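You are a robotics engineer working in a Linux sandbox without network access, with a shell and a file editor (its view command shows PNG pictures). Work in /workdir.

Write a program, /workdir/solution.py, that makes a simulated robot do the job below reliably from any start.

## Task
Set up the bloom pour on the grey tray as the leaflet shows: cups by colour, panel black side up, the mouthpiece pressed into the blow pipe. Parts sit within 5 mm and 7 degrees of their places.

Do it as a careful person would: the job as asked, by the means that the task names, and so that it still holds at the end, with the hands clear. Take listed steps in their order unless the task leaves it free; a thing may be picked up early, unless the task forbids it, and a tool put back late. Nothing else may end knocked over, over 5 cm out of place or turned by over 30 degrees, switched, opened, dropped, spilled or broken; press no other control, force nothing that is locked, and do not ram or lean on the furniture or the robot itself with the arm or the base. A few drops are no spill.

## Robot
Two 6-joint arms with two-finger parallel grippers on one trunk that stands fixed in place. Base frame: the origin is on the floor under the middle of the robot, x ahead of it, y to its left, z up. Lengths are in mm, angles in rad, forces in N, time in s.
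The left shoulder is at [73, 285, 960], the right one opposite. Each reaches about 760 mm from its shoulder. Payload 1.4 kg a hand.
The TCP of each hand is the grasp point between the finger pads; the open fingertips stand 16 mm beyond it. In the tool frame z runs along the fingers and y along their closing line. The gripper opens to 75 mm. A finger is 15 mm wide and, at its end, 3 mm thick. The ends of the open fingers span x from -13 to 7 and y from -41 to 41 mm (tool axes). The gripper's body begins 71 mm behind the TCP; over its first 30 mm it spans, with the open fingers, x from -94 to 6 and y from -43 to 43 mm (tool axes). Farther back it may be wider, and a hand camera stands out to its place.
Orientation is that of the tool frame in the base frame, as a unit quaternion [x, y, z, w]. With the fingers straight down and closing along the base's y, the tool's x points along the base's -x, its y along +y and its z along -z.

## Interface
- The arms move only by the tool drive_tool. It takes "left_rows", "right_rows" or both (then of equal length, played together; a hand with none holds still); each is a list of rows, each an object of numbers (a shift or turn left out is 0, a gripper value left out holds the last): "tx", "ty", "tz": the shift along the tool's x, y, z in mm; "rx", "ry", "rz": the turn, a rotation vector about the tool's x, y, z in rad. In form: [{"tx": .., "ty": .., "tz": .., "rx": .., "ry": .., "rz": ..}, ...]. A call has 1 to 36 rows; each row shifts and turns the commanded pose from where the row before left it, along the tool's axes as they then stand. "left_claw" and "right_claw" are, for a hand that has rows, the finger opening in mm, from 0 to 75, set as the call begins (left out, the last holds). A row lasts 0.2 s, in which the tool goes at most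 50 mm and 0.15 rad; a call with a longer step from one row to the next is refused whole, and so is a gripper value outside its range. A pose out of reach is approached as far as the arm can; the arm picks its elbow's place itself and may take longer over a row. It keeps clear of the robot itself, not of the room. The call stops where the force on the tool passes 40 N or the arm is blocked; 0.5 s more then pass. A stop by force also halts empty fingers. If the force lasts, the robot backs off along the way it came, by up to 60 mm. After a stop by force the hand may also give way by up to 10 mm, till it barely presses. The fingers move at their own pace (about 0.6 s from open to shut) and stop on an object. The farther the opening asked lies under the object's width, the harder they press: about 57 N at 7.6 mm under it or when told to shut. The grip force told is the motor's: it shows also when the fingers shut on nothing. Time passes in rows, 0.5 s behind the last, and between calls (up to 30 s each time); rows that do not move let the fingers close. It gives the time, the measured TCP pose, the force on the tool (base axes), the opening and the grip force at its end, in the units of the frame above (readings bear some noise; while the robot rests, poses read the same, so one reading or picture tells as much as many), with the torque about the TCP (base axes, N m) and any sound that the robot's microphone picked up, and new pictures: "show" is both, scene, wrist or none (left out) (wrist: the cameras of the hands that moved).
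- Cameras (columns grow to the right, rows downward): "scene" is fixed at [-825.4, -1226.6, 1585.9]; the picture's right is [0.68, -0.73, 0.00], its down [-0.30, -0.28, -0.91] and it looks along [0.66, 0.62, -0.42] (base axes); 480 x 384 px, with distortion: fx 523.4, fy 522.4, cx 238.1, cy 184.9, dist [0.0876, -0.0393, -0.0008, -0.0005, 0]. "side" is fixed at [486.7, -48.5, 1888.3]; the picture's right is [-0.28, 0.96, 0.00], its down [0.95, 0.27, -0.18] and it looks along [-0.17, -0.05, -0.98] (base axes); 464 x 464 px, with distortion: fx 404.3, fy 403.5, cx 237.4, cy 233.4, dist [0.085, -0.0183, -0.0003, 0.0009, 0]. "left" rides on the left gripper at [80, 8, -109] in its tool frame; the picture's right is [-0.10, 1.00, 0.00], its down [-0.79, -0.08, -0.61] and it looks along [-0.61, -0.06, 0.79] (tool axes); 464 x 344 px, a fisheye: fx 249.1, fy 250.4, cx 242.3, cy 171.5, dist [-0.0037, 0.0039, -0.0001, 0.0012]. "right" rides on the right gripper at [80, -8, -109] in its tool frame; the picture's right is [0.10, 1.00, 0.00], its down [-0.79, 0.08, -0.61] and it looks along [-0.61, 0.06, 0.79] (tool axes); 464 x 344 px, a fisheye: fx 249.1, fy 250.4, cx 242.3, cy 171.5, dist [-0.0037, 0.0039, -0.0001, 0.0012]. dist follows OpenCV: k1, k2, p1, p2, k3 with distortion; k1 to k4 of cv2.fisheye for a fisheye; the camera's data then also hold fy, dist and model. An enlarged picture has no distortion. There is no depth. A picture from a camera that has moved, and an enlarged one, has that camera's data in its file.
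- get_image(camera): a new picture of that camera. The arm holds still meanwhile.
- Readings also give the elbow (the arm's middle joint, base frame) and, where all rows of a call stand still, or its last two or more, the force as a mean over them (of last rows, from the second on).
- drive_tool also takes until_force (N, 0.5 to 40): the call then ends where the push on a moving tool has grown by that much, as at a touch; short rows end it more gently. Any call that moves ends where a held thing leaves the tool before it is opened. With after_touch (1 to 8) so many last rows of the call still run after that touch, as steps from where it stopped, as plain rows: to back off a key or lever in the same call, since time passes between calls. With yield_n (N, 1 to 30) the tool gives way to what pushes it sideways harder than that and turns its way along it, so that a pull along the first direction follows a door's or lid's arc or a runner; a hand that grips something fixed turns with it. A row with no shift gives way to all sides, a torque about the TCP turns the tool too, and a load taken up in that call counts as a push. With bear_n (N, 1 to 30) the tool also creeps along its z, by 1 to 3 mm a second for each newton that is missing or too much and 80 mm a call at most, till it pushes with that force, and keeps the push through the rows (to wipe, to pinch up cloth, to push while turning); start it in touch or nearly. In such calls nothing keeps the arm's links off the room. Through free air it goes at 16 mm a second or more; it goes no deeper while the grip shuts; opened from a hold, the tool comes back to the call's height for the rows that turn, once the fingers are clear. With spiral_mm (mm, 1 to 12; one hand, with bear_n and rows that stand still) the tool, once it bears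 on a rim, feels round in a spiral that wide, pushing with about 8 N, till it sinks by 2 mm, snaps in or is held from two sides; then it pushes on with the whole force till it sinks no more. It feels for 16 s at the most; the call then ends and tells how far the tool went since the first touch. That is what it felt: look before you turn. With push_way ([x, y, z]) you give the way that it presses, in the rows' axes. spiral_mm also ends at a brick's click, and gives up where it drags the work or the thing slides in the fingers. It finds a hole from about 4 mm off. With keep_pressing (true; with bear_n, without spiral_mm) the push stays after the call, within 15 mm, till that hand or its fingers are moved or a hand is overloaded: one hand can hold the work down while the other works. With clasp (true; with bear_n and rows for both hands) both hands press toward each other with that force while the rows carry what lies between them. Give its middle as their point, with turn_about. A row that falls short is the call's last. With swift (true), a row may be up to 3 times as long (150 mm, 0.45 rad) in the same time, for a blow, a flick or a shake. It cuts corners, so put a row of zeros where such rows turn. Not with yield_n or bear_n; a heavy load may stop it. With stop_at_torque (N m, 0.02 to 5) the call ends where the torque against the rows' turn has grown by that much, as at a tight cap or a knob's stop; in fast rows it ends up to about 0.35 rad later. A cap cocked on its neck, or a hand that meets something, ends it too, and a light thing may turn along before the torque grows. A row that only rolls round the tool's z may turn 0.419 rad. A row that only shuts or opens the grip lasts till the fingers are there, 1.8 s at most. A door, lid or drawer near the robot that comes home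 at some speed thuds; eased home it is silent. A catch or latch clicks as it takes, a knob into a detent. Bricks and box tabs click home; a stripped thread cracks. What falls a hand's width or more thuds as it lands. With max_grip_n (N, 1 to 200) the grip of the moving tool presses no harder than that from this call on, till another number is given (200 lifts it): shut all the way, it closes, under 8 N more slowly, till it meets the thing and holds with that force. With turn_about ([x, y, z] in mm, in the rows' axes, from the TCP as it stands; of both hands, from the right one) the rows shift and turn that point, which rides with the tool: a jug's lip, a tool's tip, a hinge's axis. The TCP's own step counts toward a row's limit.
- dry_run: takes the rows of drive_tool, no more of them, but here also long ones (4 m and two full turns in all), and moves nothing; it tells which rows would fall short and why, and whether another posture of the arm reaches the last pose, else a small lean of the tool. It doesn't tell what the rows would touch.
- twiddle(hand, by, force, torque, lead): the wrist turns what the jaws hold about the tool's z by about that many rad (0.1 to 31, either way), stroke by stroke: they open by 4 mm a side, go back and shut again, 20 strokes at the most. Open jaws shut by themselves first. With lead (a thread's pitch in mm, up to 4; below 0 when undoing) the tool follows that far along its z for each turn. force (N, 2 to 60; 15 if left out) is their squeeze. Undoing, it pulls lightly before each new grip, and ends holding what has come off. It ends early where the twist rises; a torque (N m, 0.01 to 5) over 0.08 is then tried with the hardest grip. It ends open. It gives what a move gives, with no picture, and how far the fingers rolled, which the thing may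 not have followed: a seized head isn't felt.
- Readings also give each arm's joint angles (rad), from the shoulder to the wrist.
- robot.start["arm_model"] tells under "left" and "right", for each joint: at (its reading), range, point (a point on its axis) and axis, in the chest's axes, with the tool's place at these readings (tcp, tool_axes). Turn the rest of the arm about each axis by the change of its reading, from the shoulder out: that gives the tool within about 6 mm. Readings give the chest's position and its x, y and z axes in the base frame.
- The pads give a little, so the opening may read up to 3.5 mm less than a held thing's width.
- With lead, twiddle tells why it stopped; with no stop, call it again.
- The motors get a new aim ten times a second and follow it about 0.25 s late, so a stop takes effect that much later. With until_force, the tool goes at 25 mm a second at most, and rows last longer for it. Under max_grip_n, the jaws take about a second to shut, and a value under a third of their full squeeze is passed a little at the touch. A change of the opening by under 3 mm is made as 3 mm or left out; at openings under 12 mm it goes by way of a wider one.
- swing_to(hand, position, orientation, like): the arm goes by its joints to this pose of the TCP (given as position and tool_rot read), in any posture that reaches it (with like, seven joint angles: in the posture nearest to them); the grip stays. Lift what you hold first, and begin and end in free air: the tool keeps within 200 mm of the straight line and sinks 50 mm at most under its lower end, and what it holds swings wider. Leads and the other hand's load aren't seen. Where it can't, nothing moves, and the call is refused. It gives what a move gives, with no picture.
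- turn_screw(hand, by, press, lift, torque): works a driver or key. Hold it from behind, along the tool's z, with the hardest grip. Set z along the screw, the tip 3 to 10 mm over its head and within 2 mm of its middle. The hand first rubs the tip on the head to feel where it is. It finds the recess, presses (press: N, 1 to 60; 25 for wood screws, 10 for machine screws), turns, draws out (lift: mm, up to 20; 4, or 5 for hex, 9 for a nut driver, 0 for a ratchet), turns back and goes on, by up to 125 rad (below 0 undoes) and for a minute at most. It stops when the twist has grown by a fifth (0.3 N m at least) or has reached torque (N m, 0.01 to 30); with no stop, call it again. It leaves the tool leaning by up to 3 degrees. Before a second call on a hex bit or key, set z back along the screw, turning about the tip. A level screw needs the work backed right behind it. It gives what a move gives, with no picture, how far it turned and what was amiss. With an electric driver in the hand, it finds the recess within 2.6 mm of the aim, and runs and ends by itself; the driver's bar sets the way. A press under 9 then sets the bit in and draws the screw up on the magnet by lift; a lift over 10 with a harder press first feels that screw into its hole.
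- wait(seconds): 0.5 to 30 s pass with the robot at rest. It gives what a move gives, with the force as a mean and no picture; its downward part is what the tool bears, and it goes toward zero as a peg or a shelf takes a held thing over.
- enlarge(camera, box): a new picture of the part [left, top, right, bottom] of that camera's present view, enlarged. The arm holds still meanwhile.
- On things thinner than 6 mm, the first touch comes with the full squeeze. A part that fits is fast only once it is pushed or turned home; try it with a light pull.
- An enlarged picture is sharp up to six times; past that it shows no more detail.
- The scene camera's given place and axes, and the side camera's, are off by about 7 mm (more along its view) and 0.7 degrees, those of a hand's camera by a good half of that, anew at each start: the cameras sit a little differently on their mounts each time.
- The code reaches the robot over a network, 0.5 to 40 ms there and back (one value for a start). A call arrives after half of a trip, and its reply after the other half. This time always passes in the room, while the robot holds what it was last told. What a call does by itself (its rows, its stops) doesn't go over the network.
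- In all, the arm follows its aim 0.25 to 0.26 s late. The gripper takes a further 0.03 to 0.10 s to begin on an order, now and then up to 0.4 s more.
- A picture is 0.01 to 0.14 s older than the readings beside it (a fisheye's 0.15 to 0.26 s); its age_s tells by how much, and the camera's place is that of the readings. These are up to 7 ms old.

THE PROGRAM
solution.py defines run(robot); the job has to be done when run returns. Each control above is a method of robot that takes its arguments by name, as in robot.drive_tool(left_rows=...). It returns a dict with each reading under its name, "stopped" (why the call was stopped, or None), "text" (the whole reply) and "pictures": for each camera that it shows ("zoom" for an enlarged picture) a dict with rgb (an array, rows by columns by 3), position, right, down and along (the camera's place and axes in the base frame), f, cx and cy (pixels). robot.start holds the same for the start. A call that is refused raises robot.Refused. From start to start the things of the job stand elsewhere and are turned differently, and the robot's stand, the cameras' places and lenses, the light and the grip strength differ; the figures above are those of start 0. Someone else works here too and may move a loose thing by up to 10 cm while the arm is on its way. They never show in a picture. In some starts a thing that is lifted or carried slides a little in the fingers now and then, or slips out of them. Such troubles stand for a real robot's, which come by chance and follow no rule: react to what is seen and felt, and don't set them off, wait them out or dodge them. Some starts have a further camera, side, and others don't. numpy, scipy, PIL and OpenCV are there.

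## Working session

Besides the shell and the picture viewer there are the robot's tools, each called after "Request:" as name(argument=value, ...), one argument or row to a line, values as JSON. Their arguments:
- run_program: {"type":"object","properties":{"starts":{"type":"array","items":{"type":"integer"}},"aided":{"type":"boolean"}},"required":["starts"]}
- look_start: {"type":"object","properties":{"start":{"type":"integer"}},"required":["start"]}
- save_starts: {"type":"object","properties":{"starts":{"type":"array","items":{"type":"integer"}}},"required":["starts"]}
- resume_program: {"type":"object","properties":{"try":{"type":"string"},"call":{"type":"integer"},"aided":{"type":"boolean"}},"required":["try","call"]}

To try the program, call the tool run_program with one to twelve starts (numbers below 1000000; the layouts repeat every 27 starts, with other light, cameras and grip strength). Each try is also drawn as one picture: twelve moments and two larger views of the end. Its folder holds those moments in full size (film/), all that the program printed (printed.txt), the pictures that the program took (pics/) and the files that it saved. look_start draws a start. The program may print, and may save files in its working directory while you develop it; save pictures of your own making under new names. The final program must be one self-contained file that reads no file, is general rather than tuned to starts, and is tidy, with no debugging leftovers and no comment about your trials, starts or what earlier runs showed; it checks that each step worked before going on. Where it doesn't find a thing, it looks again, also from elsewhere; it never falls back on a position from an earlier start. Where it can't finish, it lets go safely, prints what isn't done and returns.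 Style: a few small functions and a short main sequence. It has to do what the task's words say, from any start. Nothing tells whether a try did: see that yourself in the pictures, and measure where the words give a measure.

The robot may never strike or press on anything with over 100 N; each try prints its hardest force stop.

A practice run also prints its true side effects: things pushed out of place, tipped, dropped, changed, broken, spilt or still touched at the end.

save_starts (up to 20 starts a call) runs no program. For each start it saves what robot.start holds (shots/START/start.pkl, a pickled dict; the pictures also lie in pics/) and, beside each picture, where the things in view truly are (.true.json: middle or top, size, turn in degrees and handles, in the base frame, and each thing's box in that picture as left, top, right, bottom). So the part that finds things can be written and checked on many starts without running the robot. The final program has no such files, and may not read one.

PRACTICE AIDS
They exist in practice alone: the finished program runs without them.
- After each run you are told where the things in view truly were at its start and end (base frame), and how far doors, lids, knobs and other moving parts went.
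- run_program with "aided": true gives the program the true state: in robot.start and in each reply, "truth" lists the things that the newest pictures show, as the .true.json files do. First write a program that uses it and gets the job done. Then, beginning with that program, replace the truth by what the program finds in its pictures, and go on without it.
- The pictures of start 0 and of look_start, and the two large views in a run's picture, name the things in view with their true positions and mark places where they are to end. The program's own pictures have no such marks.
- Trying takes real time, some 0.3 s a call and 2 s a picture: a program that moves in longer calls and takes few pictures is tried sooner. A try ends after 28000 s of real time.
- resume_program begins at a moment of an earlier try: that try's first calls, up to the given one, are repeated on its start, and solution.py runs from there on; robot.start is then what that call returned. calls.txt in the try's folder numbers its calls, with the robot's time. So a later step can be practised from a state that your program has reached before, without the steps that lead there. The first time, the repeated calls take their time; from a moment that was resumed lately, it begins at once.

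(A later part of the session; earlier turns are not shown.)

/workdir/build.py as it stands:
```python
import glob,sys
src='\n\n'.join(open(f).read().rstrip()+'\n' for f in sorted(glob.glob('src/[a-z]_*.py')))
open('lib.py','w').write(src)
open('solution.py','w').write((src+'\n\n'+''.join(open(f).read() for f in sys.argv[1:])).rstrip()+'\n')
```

```bash
cd /workdir && ls && wc -l src/*.py && cat mk.sh && cat x/s2.py && cat x/dbg.py
```

```text
an1.py
an2.py
an3.py
an4.py
an5.py
an6.py
an7.py
an8.py
an9.py
ba.pkl
ba.py
ba2.py
build.py
dt.py
dt2.py
dt3.py
dt4.py
ed.py
edge0.py
exp_base.py
fg.py
fg2.py
fg3.py
fr.pkl
fr.py
fr2.py
gd.py
gd2.py
gd3.py
gd4.py
gd5.py
gd6.py
guard.pkl
kin.py
lay.py
lf.py
lg.sh
lib.py
mk.sh
mont.py
ob.py
ob2.py
ob3.py
off.py
pics
pl.py
pl2.py
pl3.py
pl4.py
pl5.py
pl6.py
poses.pkl
pr.py
rim.py
rs.py
runs
sh.py
sh2.py
shots
solution.py
sq.py
src
st.py
start0
t1.py
tr.py
v
vis0.py
x
  153 src/a_geometry.py
  257 src/b_shapes.py
  188 src/c_vision.py
  262 src/d_hand.py
  253 src/e_bench.py
  265 src/f_find.py
  110 src/g_plan.py
  182 src/h_work.py
   12 src/i_main.py
 1682 total
#!/bin/bash
# mk.sh STATE|None "steps"
cd /workdir
S=$1; [ "$S" != None ] && S="'/workdir/runs/$1'"
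sed -i "s#^STATE=.*#STATE=$S#; s#^STEPS=.*#STEPS=[$2]#" x/s2.py
python build.py x/dbg.py x/s2.py; date
STATE='/workdir/runs/028_start9/state388.pkl'
STEPS=[2,3,4,5,6]
def run(robot):
    bench=make_bench(robot,STATE)
    try:
        if not STATE:
            for h in bench.hands[::-1]: h.move(h.rest,rests=0)
            survey(bench)
        for k in STEPS: fill(bench,*leaflet_steps(bench)[k])
        save(bench)
    except Exception: traceback.print_exc(limit=-3)
    finally: dump(); print('real',round(time.time()-T0))
import pickle, time, sys, traceback
np.set_printoptions(precision=1, suppress=True, linewidth=200)
LOG=[]; DEG=np.array([1,1,1,57.3,57.3,57.3]); T0=time.time(); CALLS=[0]; BENCH=[]
def P(x,y,z,yaw=0,pitch=0): return shift((x,y,z))@pointing(np.radians(yaw),np.radians(pitch))
DBG=open('dbg.txt','w')
def dbg(*a): print(*a,file=DBG,flush=True)
class Counted:
    def __init__(s,r): s.r=r; s.start=r.start; s.Refused=r.Refused
    def __getattr__(s,n):
        def f(**k):
            try: a=getattr(s.r,n)(**k); CALLS[0]+=1
            except s.Refused as e: CALLS[0]+=1; dbg('   REFUSED',CALLS[0],n,str(e)[:200]); raise
            if a.get('stopped'): dbg('   STOP',CALLS[0],a['stopped'])
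            if 'out of reach' in a.get('text',''): dbg('   REACH',CALLS[0],a['text'][a['text'].find('out of reach'):][:160])
            if n in('drive_tool','swing_to'):
                for line in a['text'].split('\n'):
                    if line and not line.startswith(('left_','right_','time_s','chest','stopped')) and 'out of reach' not in line: dbg('   TEXT',CALLS[0],line[:250])
            return a
        return f
def wrap(owner,name,after):
    old=getattr(owner,name) if not isinstance(owner,dict) else owner[name]
    def new(*a,**k):
        r=old(*a,**k); after(r,*a,**k); return r
    new.__name__=name
    if isinstance(owner,dict): owner[name]=new
    else: setattr(owner,name,new)
def _pic(v,self,around=None):
    f=sys._getframe(1); names=[]
    while f and len(names)<4:
        if f.f_code.co_name not in('new','look','<listcomp>'): names.append(f.f_code.co_name)
        f=f.f_back
    LOG.append(dict(tag='<'.join(names),side=self.side,v=v,tool=self.pose,angles=self.angles,gap=self.gap,mount=self.mount,held=str(self.held),hold=self.hold,t=self.reply['time_s'],call=CALLS[0],things=snap()))
def snap(): return [(t.kind.name,t.paint,t.pose) for t in BENCH[0].things] if BENCH else []
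def resnap():
    for l in LOG[-2:]:
        if l['t']==LOG[-1]['t']: l['things']=snap()
wrap(Hand,'picture',_pic)
wrap(Bench,'__init__',lambda r,self,*a: BENCH.append(self))
def fs(f): return f'{f.seen}/{f.share:.2f}'
wrap(Hand,'calibrate',lambda f,self,*a: f.expected and dbg(f'  #{len(LOG)-1} cal{"" if a[3] is FIT_NOISE else 2} {self.side[0]} {fs(f)}',f.step*DEG))
_creep=Hand.creep
def creep(self,goal,tol=3.0,point=np.zeros(3),*a):
    c=CALLS[0]; start=self.pose; TR.clear(); r=_creep(self,goal,tol,point,*a)
    p0,p1=carry(start,[point])[0],carry(goal,[point])[0]; u=unit(p1-p0); d=np.array([carry(T,[point])[0]-p0 for T in TR]); w=np.linalg.norm(d-np.outer(d@u,u),axis=1).max() if len(TR) else 0
    dbg(f'  creep {np.linalg.norm(p1-p0):.0f}mm n{CALLS[0]-c}','' if r else 'FAIL',carry(self.pose,[point])[0]-p1,f'w{w:.1f} f{np.linalg.norm(self.reply[self.side+"_force"]):.0f}'); return r
Hand.creep=creep; TR=[]
wrap(Hand,'nudge',lambda r,self,*a,**k: TR.append(self.pose))
wrap(Hand,'grip',lambda r,self,o,*a: dbg(f"  grip {o:.0f} -> {self.gap:.1f} {self.reply[self.side+'_grasp_force']:.1f}N z {self.pose[2,3]:.1f}"))
MOVES=[]
def _fr(r,self,aims): MOVES.append(dict(side=self.side,aims=aims,motors=self.motor_angles(),held=str(self.held),t=self.reply['time_s'],force=self.reply[self.side+'_force'],gap=self.gap,call=CALLS[0],leads=self.leads.copy(),stopped=self.reply['stopped']))
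wrap(Hand,'follow_readings',_fr)
G=globals()
wrap(G,'refit',lambda f,b,v,t: (dbg(f'  #{len(LOG)-1} refit {t} {fs(f)}',f.step*DEG,'->',t.pose[:3,3],f'yaw {np.degrees(heading(t.pose)):.0f} lean {np.degrees(lean(t.pose)):.1f}'),resnap()))
wrap(G,'measure_hold',lambda f,b,v,h: (dbg(f'  #{len(LOG)-1} hold {fs(f)}',f.step*DEG),resnap()))
def _way(legs,b,*a):
    save(b)
    for l in legs:
        T=l.rest@l.take; y=T[:3,1]
        dbg(f"== call {CALLS[0]} t{time.time()-T0:.0f} {l.hand.side} {l.thing} {l.rest[:2,3]} -> {l.place.pose[:3,3]} cost {l.cost:.0f} yaw {np.degrees(np.arctan2(-y[0],y[1])):.0f} pitch {np.degrees(np.arccos(-T[2,2])):.0f} h {l.grasp[2,3]:.0f}")
wrap(G,'next_way',_way)
wrap(G,'take_hold',lambda r,h,*a: dbg(f'  took {h.gap} {h.squeeze}N z {h.pose[2,3]:.0f}'))
wrap(G,'put',lambda r,b,l: dbg(f'  PUT {l.thing} misfit',np.round(misfit(l.thing,l.place),1)))
_relocate=relocate
def relocate(b,t): dbg(f'  RELOCATE {t}'); _relocate(b,t); dbg(f'  found {t}',t.pose[:3,3])
HAND_KEYS=('errors','covariance','leads','aim','angles','mount')
def save(b):
    st=dict(hands=[{k:getattr(h,k) for k in HAND_KEYS} for h in b.hands],things=[(t.kind.name,t.paint,t.pose,t.place is not None) for t in b.things],
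            holders=[(s.corners,s.planes) for s in b.holders],stick_holders=b.stick_holders,replies=[{k:v for k,v in h.reply.items() if k!='pictures'} for h in b.hands],start=START[0],calls=CALLS[0])
    pickle.dump(st,open(f'state{CALLS[0]}.pkl','wb'))
START=[]
def make_bench(robot,state=None):
    robot=Counted(robot)
    if state: st=pickle.load(open(state,'rb')); robot.start=st['start']; CALLS[0]=st['calls']
    START.append(robot.start)
    b=Bench([Hand(robot,s) for s in ('left','right')])
    if state:
        for h,d,r in zip(b.hands,st['hands'],st['replies']): h.__dict__.update(d); h.reply=r
        for n,p,pose,placed_ in st['things']:
            t=Thing([k for k in KINDS if k.name==n][0],pose); t.paint=p; t.place=Place(pose) if placed_ else None
            if p: t.shape=cup_shape(p,True)
            b.things.append(t)
        b.holders=[Solid(*s) for s in st['holders']]; b.stick_holders=st['stick_holders']; b.unexplored=[]
    return b
def dump():
    for l in LOG:
        l['view']={k:x for k,x in l.pop('v').__dict__.items() if k!='images'}; l['view']['screens']=[(s.corners.astype('f4'),s.planes.astype('f4')) for s in l['view']['screens']]
    pickle.dump((LOG,[(h.errors,h.leads) for h in BENCH[0].hands]),open('log.pkl','wb')); pickle.dump(MOVES,open('moves.pkl','wb'))
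```

```bash
cd /workdir && cat src/a_geometry.py src/b_shapes.py
```

```text
"""Sets up the bloom pour on the grey tray, in the order of the leaflet.

All places are in the tray's frame: origin on the board under the tray's middle, x towards
the row of rings, z up; lengths in mm. The hands' cameras find the tray and the parts by
fitting their outlines to the pictures, and every picture also corrects the arm's model.
"""
import contextlib
import copy
import itertools
from dataclasses import dataclass

import cv2
import numpy as np
from scipy.optimize import linear_sum_assignment
from scipy.sparse.csgraph import dijkstra
from scipy.spatial import ConvexHull
from scipy.spatial.transform import Rotation


class Trouble(Exception):
    """A step did not work out."""


class NoWay(Trouble):
    """An arm cannot get there."""


class Lost(Exception):
    """A part is out of the robot's power."""


# ---------------------------------------------------------------- poses and the arm's joints

X, Y, Z = np.eye(3)
JOINT_LOW = np.array([-2.5, -1.536, 0.035, -1.536, -1.535, -2.059])
JOINT_HIGH = np.array([2.5, 2.059, 3.054, 1.536, 1.535, 2.059])
SHOULDER, UPPER_ARM, FOREARM, WRIST, HAND = 20.0, 264.0, (-60.0, 0.0, 245.0), 74.0, (44.0, 0.0, 166.3)
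UNSTRETCHED = np.zeros(2)


def shift(offset):
    offset = np.asarray(offset, float)
    pose = np.broadcast_to(np.eye(4), offset.shape[:-1] + (4, 4)).copy()
    pose[..., :3, 3] = offset
    return pose


def turn(axis, angle):
    """A turn about the x, y or z axis (0, 1, 2)."""
    pose = shift(np.zeros(np.shape(angle) + (3,)))
    i, j = (axis + 1) % 3, (axis + 2) % 3
    pose[..., i, i] = pose[..., j, j] = np.cos(angle)
    pose[..., j, i], pose[..., i, j] = np.sin(angle), -np.sin(angle)
    return pose


def moved_by(step):
    """The pose of a shift followed by a rotation vector."""
    step = np.asarray(step, float)
    pose = shift(step[..., :3])
    turns = Rotation.from_rotvec(step[..., 3:].reshape(-1, 3)).as_matrix()
    pose[..., :3, :3] = turns.reshape(step.shape[:-1] + (3, 3))
    return pose


def step_between(a, b):
    """The shift and rotation vector that lead from pose a to pose b, in a's axes."""
    pose = inverse(a) @ b
    turns = Rotation.from_matrix(pose[..., :3, :3].reshape(-1, 3, 3)).as_rotvec()
    return np.concatenate([pose[..., :3, 3], turns.reshape(pose.shape[:-2] + (3,))], -1)


def way_length(a, b):
    """The length (mm) of the way between two poses, or of the arc that their turn gives the hand."""
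    step = step_between(a, b)
    return max(np.linalg.norm(step[:3]), 280 * np.linalg.norm(step[3:]))


def inverse(pose):
    return np.linalg.inv(pose)


def carry(pose, points):
    return np.asarray(points, float) @ np.swapaxes(pose[..., :3, :3], -1, -2) + pose[..., None, :3, 3]


def between(a, b, shares):
    """Poses along the straight way from a to b."""
    return a @ moved_by(np.multiply.outer(shares, step_between(a, b)))


def raised(pose, height):
    return shift(height * Z) @ pose


def unit(v):
    return v / (np.linalg.norm(v, axis=-1, keepdims=True) + 1e-12)


def heading(pose):
    return np.arctan2(pose[1, 0], pose[0, 0])


def lean(pose):
    return np.arccos(np.clip(pose[2, 2], -1, 1))


def upright(pose):
    return shift(pose[:3, 3]) @ turn(2, heading(pose))


def pointing(yaw, pitch):
    """Fingers down, then pitched away from the hand's camera, then yawed."""
    return turn(2, yaw) @ turn(1, np.pi - np.asarray(pitch))


def link_frames(q, stretch=UNSTRETCHED):
    """Forearm, wrist link and tool in the arm's own frame; `stretch` lengthens the two long links."""
    upper = turn(2, q[..., 0]) @ shift(SHOULDER * X) @ turn(1, q[..., 1])
    fore = upper @ shift((UPPER_ARM + stretch[..., :1]) * Z) @ turn(1, q[..., 2])
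    wrist = fore @ shift(FOREARM + stretch[..., 1:] * Z) @ turn(1, q[..., 3])
    tool = wrist @ shift(WRIST * Z) @ turn(0, q[..., 4]) @ turn(2, q[..., 5]) @ shift(HAND)
    return fore, wrist, tool


def forward(q, stretch=UNSTRETCHED):
    return link_frames(q, stretch)[-1]


def backward(tool, stretch=UNSTRETCHED):
    """The joint angles for a tool pose in the arm's own frame; out of reach, the arm is straight."""
    centre = (tool @ shift(-np.array(HAND)))[..., :3, 3]
    swing = np.arctan2(centre[..., 1], centre[..., 0])
    flat = turn(2, -swing) @ tool
    pitch = np.arctan2(flat[..., 0, 2], flat[..., 2, 2]) % (2 * np.pi)
    side = -np.arcsin(np.clip(flat[..., 1, 2], -1, 1))
    out = np.hypot(centre[..., 0], centre[..., 1]) - SHOULDER - WRIST * np.sin(pitch)
    up = centre[..., 2] - WRIST * np.cos(pitch)
    upper, length = UPPER_ARM + stretch[0], FOREARM[2] + stretch[1]
    fore = np.hypot(FOREARM[0], length)
    bend = np.arccos(np.clip((out ** 2 + up ** 2 - upper ** 2 - fore ** 2) / (2 * upper * fore), -1, 1))
    shoulder = np.arctan2(out, up) - np.arctan2(fore * np.sin(bend), upper + fore * np.cos(bend))
    elbow = bend + np.arctan2(-FOREARM[0], length)
    rest = turn(0, -side) @ turn(1, -pitch) @ flat
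    roll = np.arctan2(rest[..., 1, 0], rest[..., 0, 0])
    return np.stack([swing, shoulder, elbow, pitch - shoulder - elbow, side, roll], -1)


def joint_room(q):
    """How far (rad) the joints are from their limits and from a straight elbow."""
    return np.minimum(np.minimum(q - JOINT_LOW, JOINT_HIGH - q).min(-1), (q[..., 2] - 0.42) / 2)


# ---------------------------------------------------------------- shapes of the tray, the parts and the hand

POINT, ALONG, OUTWARD, TONE = (slice(k, k + 3) for k in (0, 3, 6, 9))

# A tone weighs the step in red, green and blue from the outside of an edge to its inside.
LIGHT, DARK, ANY = np.full(3, 1 / 3), np.full(3, -1 / 3), np.zeros(3)
TEAL, GREY, BLACK = (-1.0, 0.2, 0.2), (-0.6, 0.0, 0.8), (-0.8, -0.2, 0.3)
PAINTS = {"yellow": (0.4, 0.4, -0.8), "pink": (0.65, -0.95, 0.0), "purple": (0.0, -0.95, 0.65),
          "white": LIGHT, "black": DARK}


def edge_rows(points, along, outward, tone):
    return np.concatenate([np.broadcast_to(part, np.shape(points)) for part in (points, along, outward, tone)], -1)


def placed(edges, pose):
    turned = [edges[:, part] @ np.swapaxes(pose[..., :3, :3], -1, -2) for part in (ALONG, OUTWARD)]
    return edge_rows(carry(pose, edges[:, POINT]), *turned, edges[:, TONE])


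def spokes(count):
    angles = np.arange(count) * 2 * np.pi / count
    return np.stack([np.cos(angles), np.sin(angles), 0 * angles], 1)


def box(low, high):
    return np.array(list(itertools.product(*zip(low, high))), float)


def lathe(*profile):
    """The corners of a turned body; the profile lists (radius, height)."""
    count = 24 if max(radius for radius, _ in profile) < 16 else 48
    return np.vstack([radius * spokes(count) + height * Z for radius, height in profile])


class Solid:
    """A convex body, given by its corners and the planes of its faces."""

    def __init__(self, corners, planes=None):
        self.corners = corners
        self.planes = np.unique(ConvexHull(corners).equations.round(4), axis=0) if planes is None else planes
        self.low, self.high = corners.min(0), corners.max(0)
        self.ball = np.r_[self.low + self.high, np.linalg.norm(self.high - self.low)] / 2

    def at(self, pose):
        return Solid(carry(pose, self.corners), self.planes @ inverse(pose))

    def distance(self, points):
        return (points @ self.planes[:, :3].T + self.planes[:, 3]).max(-1)


class Shape:
    """Convex solids, and the edges that a camera sees of them, each with its expected tone."""

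    def __init__(self):
        self.solids, self.parts = [], []

    def outline(self, eye):
        return np.vstack([np.zeros((0, 12))] + [part(eye) for part in self.parts])

    def at(self, pose):
        return [solid.at(pose) for solid in self.solids]

    def add(self, shape, pose=np.eye(4)):
        self.solids.extend(shape.at(pose))
        self.parts.append(lambda eye: placed(shape.outline(inverse(pose)[:3] @ np.r_[eye, 1]), pose))
        return self

    def body(self, corners, tone=None):
        """A solid, and with a tone also its silhouette."""
        self.solids.append(Solid(corners))
        if tone is None:
            return self
        hull, edges, faces = ConvexHull(corners), [], []
        for (one, k), other in np.ndenumerate(hull.neighbors):
            normals = hull.equations[[one, other], :3]
            if one < other and normals[0] @ normals[1] < 0.99999:
                start, end = corners[np.delete(hull.simplices[one], k)]
                count = int(np.linalg.norm(end - start) / 3) + 1
                points = start + (np.arange(count)[:, None] + 0.5) / count * (end - start)
                edges.append(edge_rows(points, unit(end - start), unit(normals.sum(0)), tone))
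                faces += [hull.equations[[one, other]]] * count
        edges, faces = np.vstack(edges), np.array(faces)
        self.parts.append(lambda eye: edges[(faces @ np.r_[eye, 1]).prod(1) < 0])
        return self

    def line(self, start, end, outward, tone, step=2.5):
        start, end = np.array(start, float), np.array(end, float)
        count = int(np.linalg.norm(end - start) / step) + 2
        edges = edge_rows(start + np.linspace(0.08, 0.92, count)[:, None] * (end - start), unit(end - start), outward, tone)
        self.parts.append(lambda eye: edges)
        return self

    def circle(self, radius, z, tone, hole=False, keep=None):
        """`keep(eye, points, spokes)` picks the arcs that show from the eye."""
        out = spokes(int(np.clip(2.2 * radius, 24, 64)))
        points = radius * out + z * Z
        edges = edge_rows(points, np.cross(Z, out), -out if hole else out, tone)
        self.parts.append(lambda eye: edges if keep is None else edges[keep(eye, points, out)])
        return self

    def band(self, radius, z, tone):
        """The upper edge of a coloured band round a wall."""
        out = spokes(48)
        edges = edge_rows(radius * out + z * Z, np.cross(Z, out), Z, tone)
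        self.parts.append(lambda eye: edges[(unit(eye - edges[:, POINT]) * out).sum(1) > 0.25])
        return self

    def face(self, shape, z):
        """Edges on a level face, which tell nothing when it is seen edge-on."""
        self.parts.append(lambda eye: shape.outline(eye)[:None if unit(eye - z * Z)[2] > 0.15 else 0])
        return self


def near_side(eye, points, out):
    return ((eye - points) * out).sum(1) > 0


def far_side(eye, points, out):
    return ~near_side(eye, points, out)


def seen_through(radius, z):
    def keep(eye, points, _):
        crossing = points + (eye - points) * ((z - points[:, 2:]) / (eye[2] - points[:, 2:]))
        return np.linalg.norm(crossing[:, :2], axis=1) < radius
    return keep


def ring(outer, bore, top, tone):
    shape = Shape().circle(outer, top, tone, keep=far_side).circle(outer, FLOOR, tone, keep=near_side)
    shape.circle(bore, top, tone, True, seen_through(bore, FLOOR))
    return shape.circle(bore, FLOOR, tone, True, seen_through(bore, top))


FLOOR, RIM = 5.0, 12.0
RINGS = {paint: (112.0, 63.0 * k, FLOOR) for k, paint in enumerate(PAINTS, -2)}
BOTTLE_RING, SOCKET, PANEL_PLACE = (35.0, 128.0, FLOOR), (35.0, -132.0, FLOOR), (-50.0, 0.0, FLOOR + 61)
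DISCS = [(6.0, 0.0, FLOOR), (-82.0, -54.0, FLOOR), (-82.0, 54.0, FLOOR)]


def tray_shape():
    """The marks on the tray, and as a second shape its raised parts, which the hand keeps off."""
    marks, raised_parts = Shape(), Shape()
    holders = [(at, 27.8, 22.1, 20.0, PAINTS[paint]) for paint, at in RINGS.items()]
    for (x, y, _), outer, bore, top, tone in holders + [(BOTTLE_RING, 20.8, 15.0, 21.5, TEAL)]:
        marks.add(ring(outer, bore, top, tone), shift((x, y, 0)))
        raised_parts.add(Shape().body(lathe((outer, 0), (outer, top))), shift((x, y, 0)))
    socket = Shape().body(lathe((15, 0), (15, 39.7))).circle(15, 39.7, LIGHT, keep=far_side)
    socket.circle(7.6, 37.5, LIGHT, True)
    for shape in (marks, raised_parts):
        shape.add(socket, shift(SOCKET))
    for at in DISCS:
        marks.add(Shape().circle(30.4, 9.4, LIGHT), shift(at))
        raised_parts.add(Shape().body(lathe((35, 0), (31, 9.4))), shift(at))
    for out in (1, -1):
        x, y = 150.4 * out, 165.4 * out
        marks.line((x, -y, RIM), (x, y, RIM), out * X, GREY, 12).line((-x, y, RIM), (x, y, RIM), out * Y, GREY, 12)
        raised_parts.body(box((x, -y, 0), (x - 8 * out, y, RIM))).body(box((-x, y, 0), (x, y - 8 * out, RIM)))
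    return marks, raised_parts


def cup_shape(paint=None, slot=False):
    """A lidded cup; its slot runs along y."""
    shape = Shape().body(lathe((19.0, 0.4), (24.5, 46)), ANY).body(lathe((25.3, 46), (25.3, 50)))
    shape.circle(25.3, 50, LIGHT if paint is None else ANY, keep=far_side)
    top = Shape().circle(25.3, 50, LIGHT, keep=near_side) if paint is None else Shape()
    if paint not in (None, "white"):
        top.circle(18.9, 50, PAINTS[paint])
        shape.band(23.3, 36, PAINTS[paint])
    return shape.face(top.add(slot_shape()) if slot else top, 50)


def slot_shape():
    shape = Shape()
    for sign in (-1, 1):
        shape.line((2.9 * sign, -12, 50), (2.9 * sign, 12, 50), sign * X, ANY, 1.2)
        shape.line((-2.9, 12 * sign, 50), (2.9, 12 * sign, 50), sign * Y, ANY)
    return shape


def bottle_shape():
    shape = Shape().body(lathe((14, 0), (14, 52), (8, 59.5)), ANY)
    return shape.body(lathe((8, 59.5), (8, 72), (3, 84)), ANY)


def pot_shape():
    shape = Shape().body(lathe((47.2, 0.5), (47.2, 2)), LIGHT).body(lathe((42.3, 2), (42.3, 7), (39.6, 11)))
    shape.body(lathe((39.6, 11), (34.2, 45.6)), DARK).body(lathe((34.2, 45.6), (32.3, 53.5)), LIGHT)
    return shape.body(lathe((29.5, 53.5), (27.8, 60.3))).circle(28, 60, LIGHT, keep=far_side)


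def panel_shape():
    return Shape().body(np.vstack([spokes(120) * (75, 110, 1) + z * Z for z in (1, 5)]), BLACK)


def stick_shape():
    """A flat stick, wide along x."""
    end = 9 * spokes(16)[:9, [0, 2, 1]]
    rim = np.vstack([9 * Z - end, 121 * Z + end])
    return Shape().body(np.vstack([rim - Y, rim + Y]), ANY)


def pipe_shape():
    shape = Shape().body(lathe((5.5, 0), (10.2, 130)), ANY).body(lathe((11.5, 130), (11.5, 146)), ANY)
    return shape.circle(11.5, 146, LIGHT).circle(6.4, 143.5, LIGHT, True)


def mouthpiece_shape():
    return Shape().body(lathe((5.8, 0), (5.8, 86)), ANY).circle(5.8, 86, LIGHT).circle(4.2, 86, LIGHT, True)


FINGER_HEIGHTS, FINGER_THICKNESS = (-60, -50, -11, 16), (24, 23.7, 7.4, 2.6)
CAMERA_BALLS = [(x, 0, -118, 12) for x in (0, 20, 40, 60)] + [(88, y, -118, 17) for y in (-8, 8)]


def finger_back(z):
    return -7 - 0.673 * (16 - z)


def gripper_shape(gap):
    """The gripper as its own camera sees it, in the tool's frame."""
    shape = Shape().body(box((-94, -45, -101), (8, 45, -55)))
    for sign in (-1, 1):
        def point(x, depth, z):
            return x, sign * (gap / 2 + 0.3 + depth), z
        for part in (slice(0, 3), slice(2, 4)):
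            levels = zip(FINGER_HEIGHTS[part], FINGER_THICKNESS[part])
            shape.body(np.array([point(x, depth, z) for z, thick in levels for x in (7, finger_back(z)) for depth in (0, thick)]))
        shape.line(point(7, 2.6, 16), point(7, 7.4, -11), sign * Y, DARK).line(point(7, 7.4, -11), point(7, 23.7, -50), sign * Y, DARK)
        shape.line(point(-7, 0, 16), point(finger_back(-40), 0, -40), -X, DARK)
        shape.line(point(7, 0, 16), point(7, 2, 16), Z, DARK, 1.0)
    return shape


def gripper_balls(gap):
    """Balls (x, y, z, radius) that fill the gripper, its camera and its motor, in the tool's frame."""
    balls = []
    for z in (14.7, 10, 5, 0, -5, -11, -18, -26, -35, -44, -52):
        radius = np.interp(z, FINGER_HEIGHTS, FINGER_THICKNESS) / 2
        count = int((7 - finger_back(z)) / max(6, 1.6 * radius)) + 1
        balls += [(x, sign * (gap / 2 + radius), z, radius)
                  for x in np.linspace(7 - radius, finger_back(z) + radius, count) for sign in (-1, 1)]
    balls += [(x, y, z, 13) for x in (-83, -63, -44, -24, -4) for y in (-32, -11, 11, 32) for z in (-70, -88)]
    balls += [(-44, 0, z, 30) for z in (-110, -130, -150, -170)]
    return np.array(balls + CAMERA_BALLS)


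def arm_balls(root, angles, gap):
    """Centres and radii of balls that fill the forearm, the wrist link and the gripper."""
    forearm = np.array([(-60, 0, z, 34) for z in range(45, 246, 40)])
    wrist = np.array([(0, 0, 37, 30), (0, 0, 74, 32), (-48, 0, 74, 36), (-66, 0, 74, 36)])
    groups = [forearm, wrist, gripper_balls(gap)]
    centres = [carry(root @ link, group[:, :3]) for link, group in zip(link_frames(angles), groups)]
    return np.concatenate(centres, -2), np.vstack(groups)[:, 3]
```

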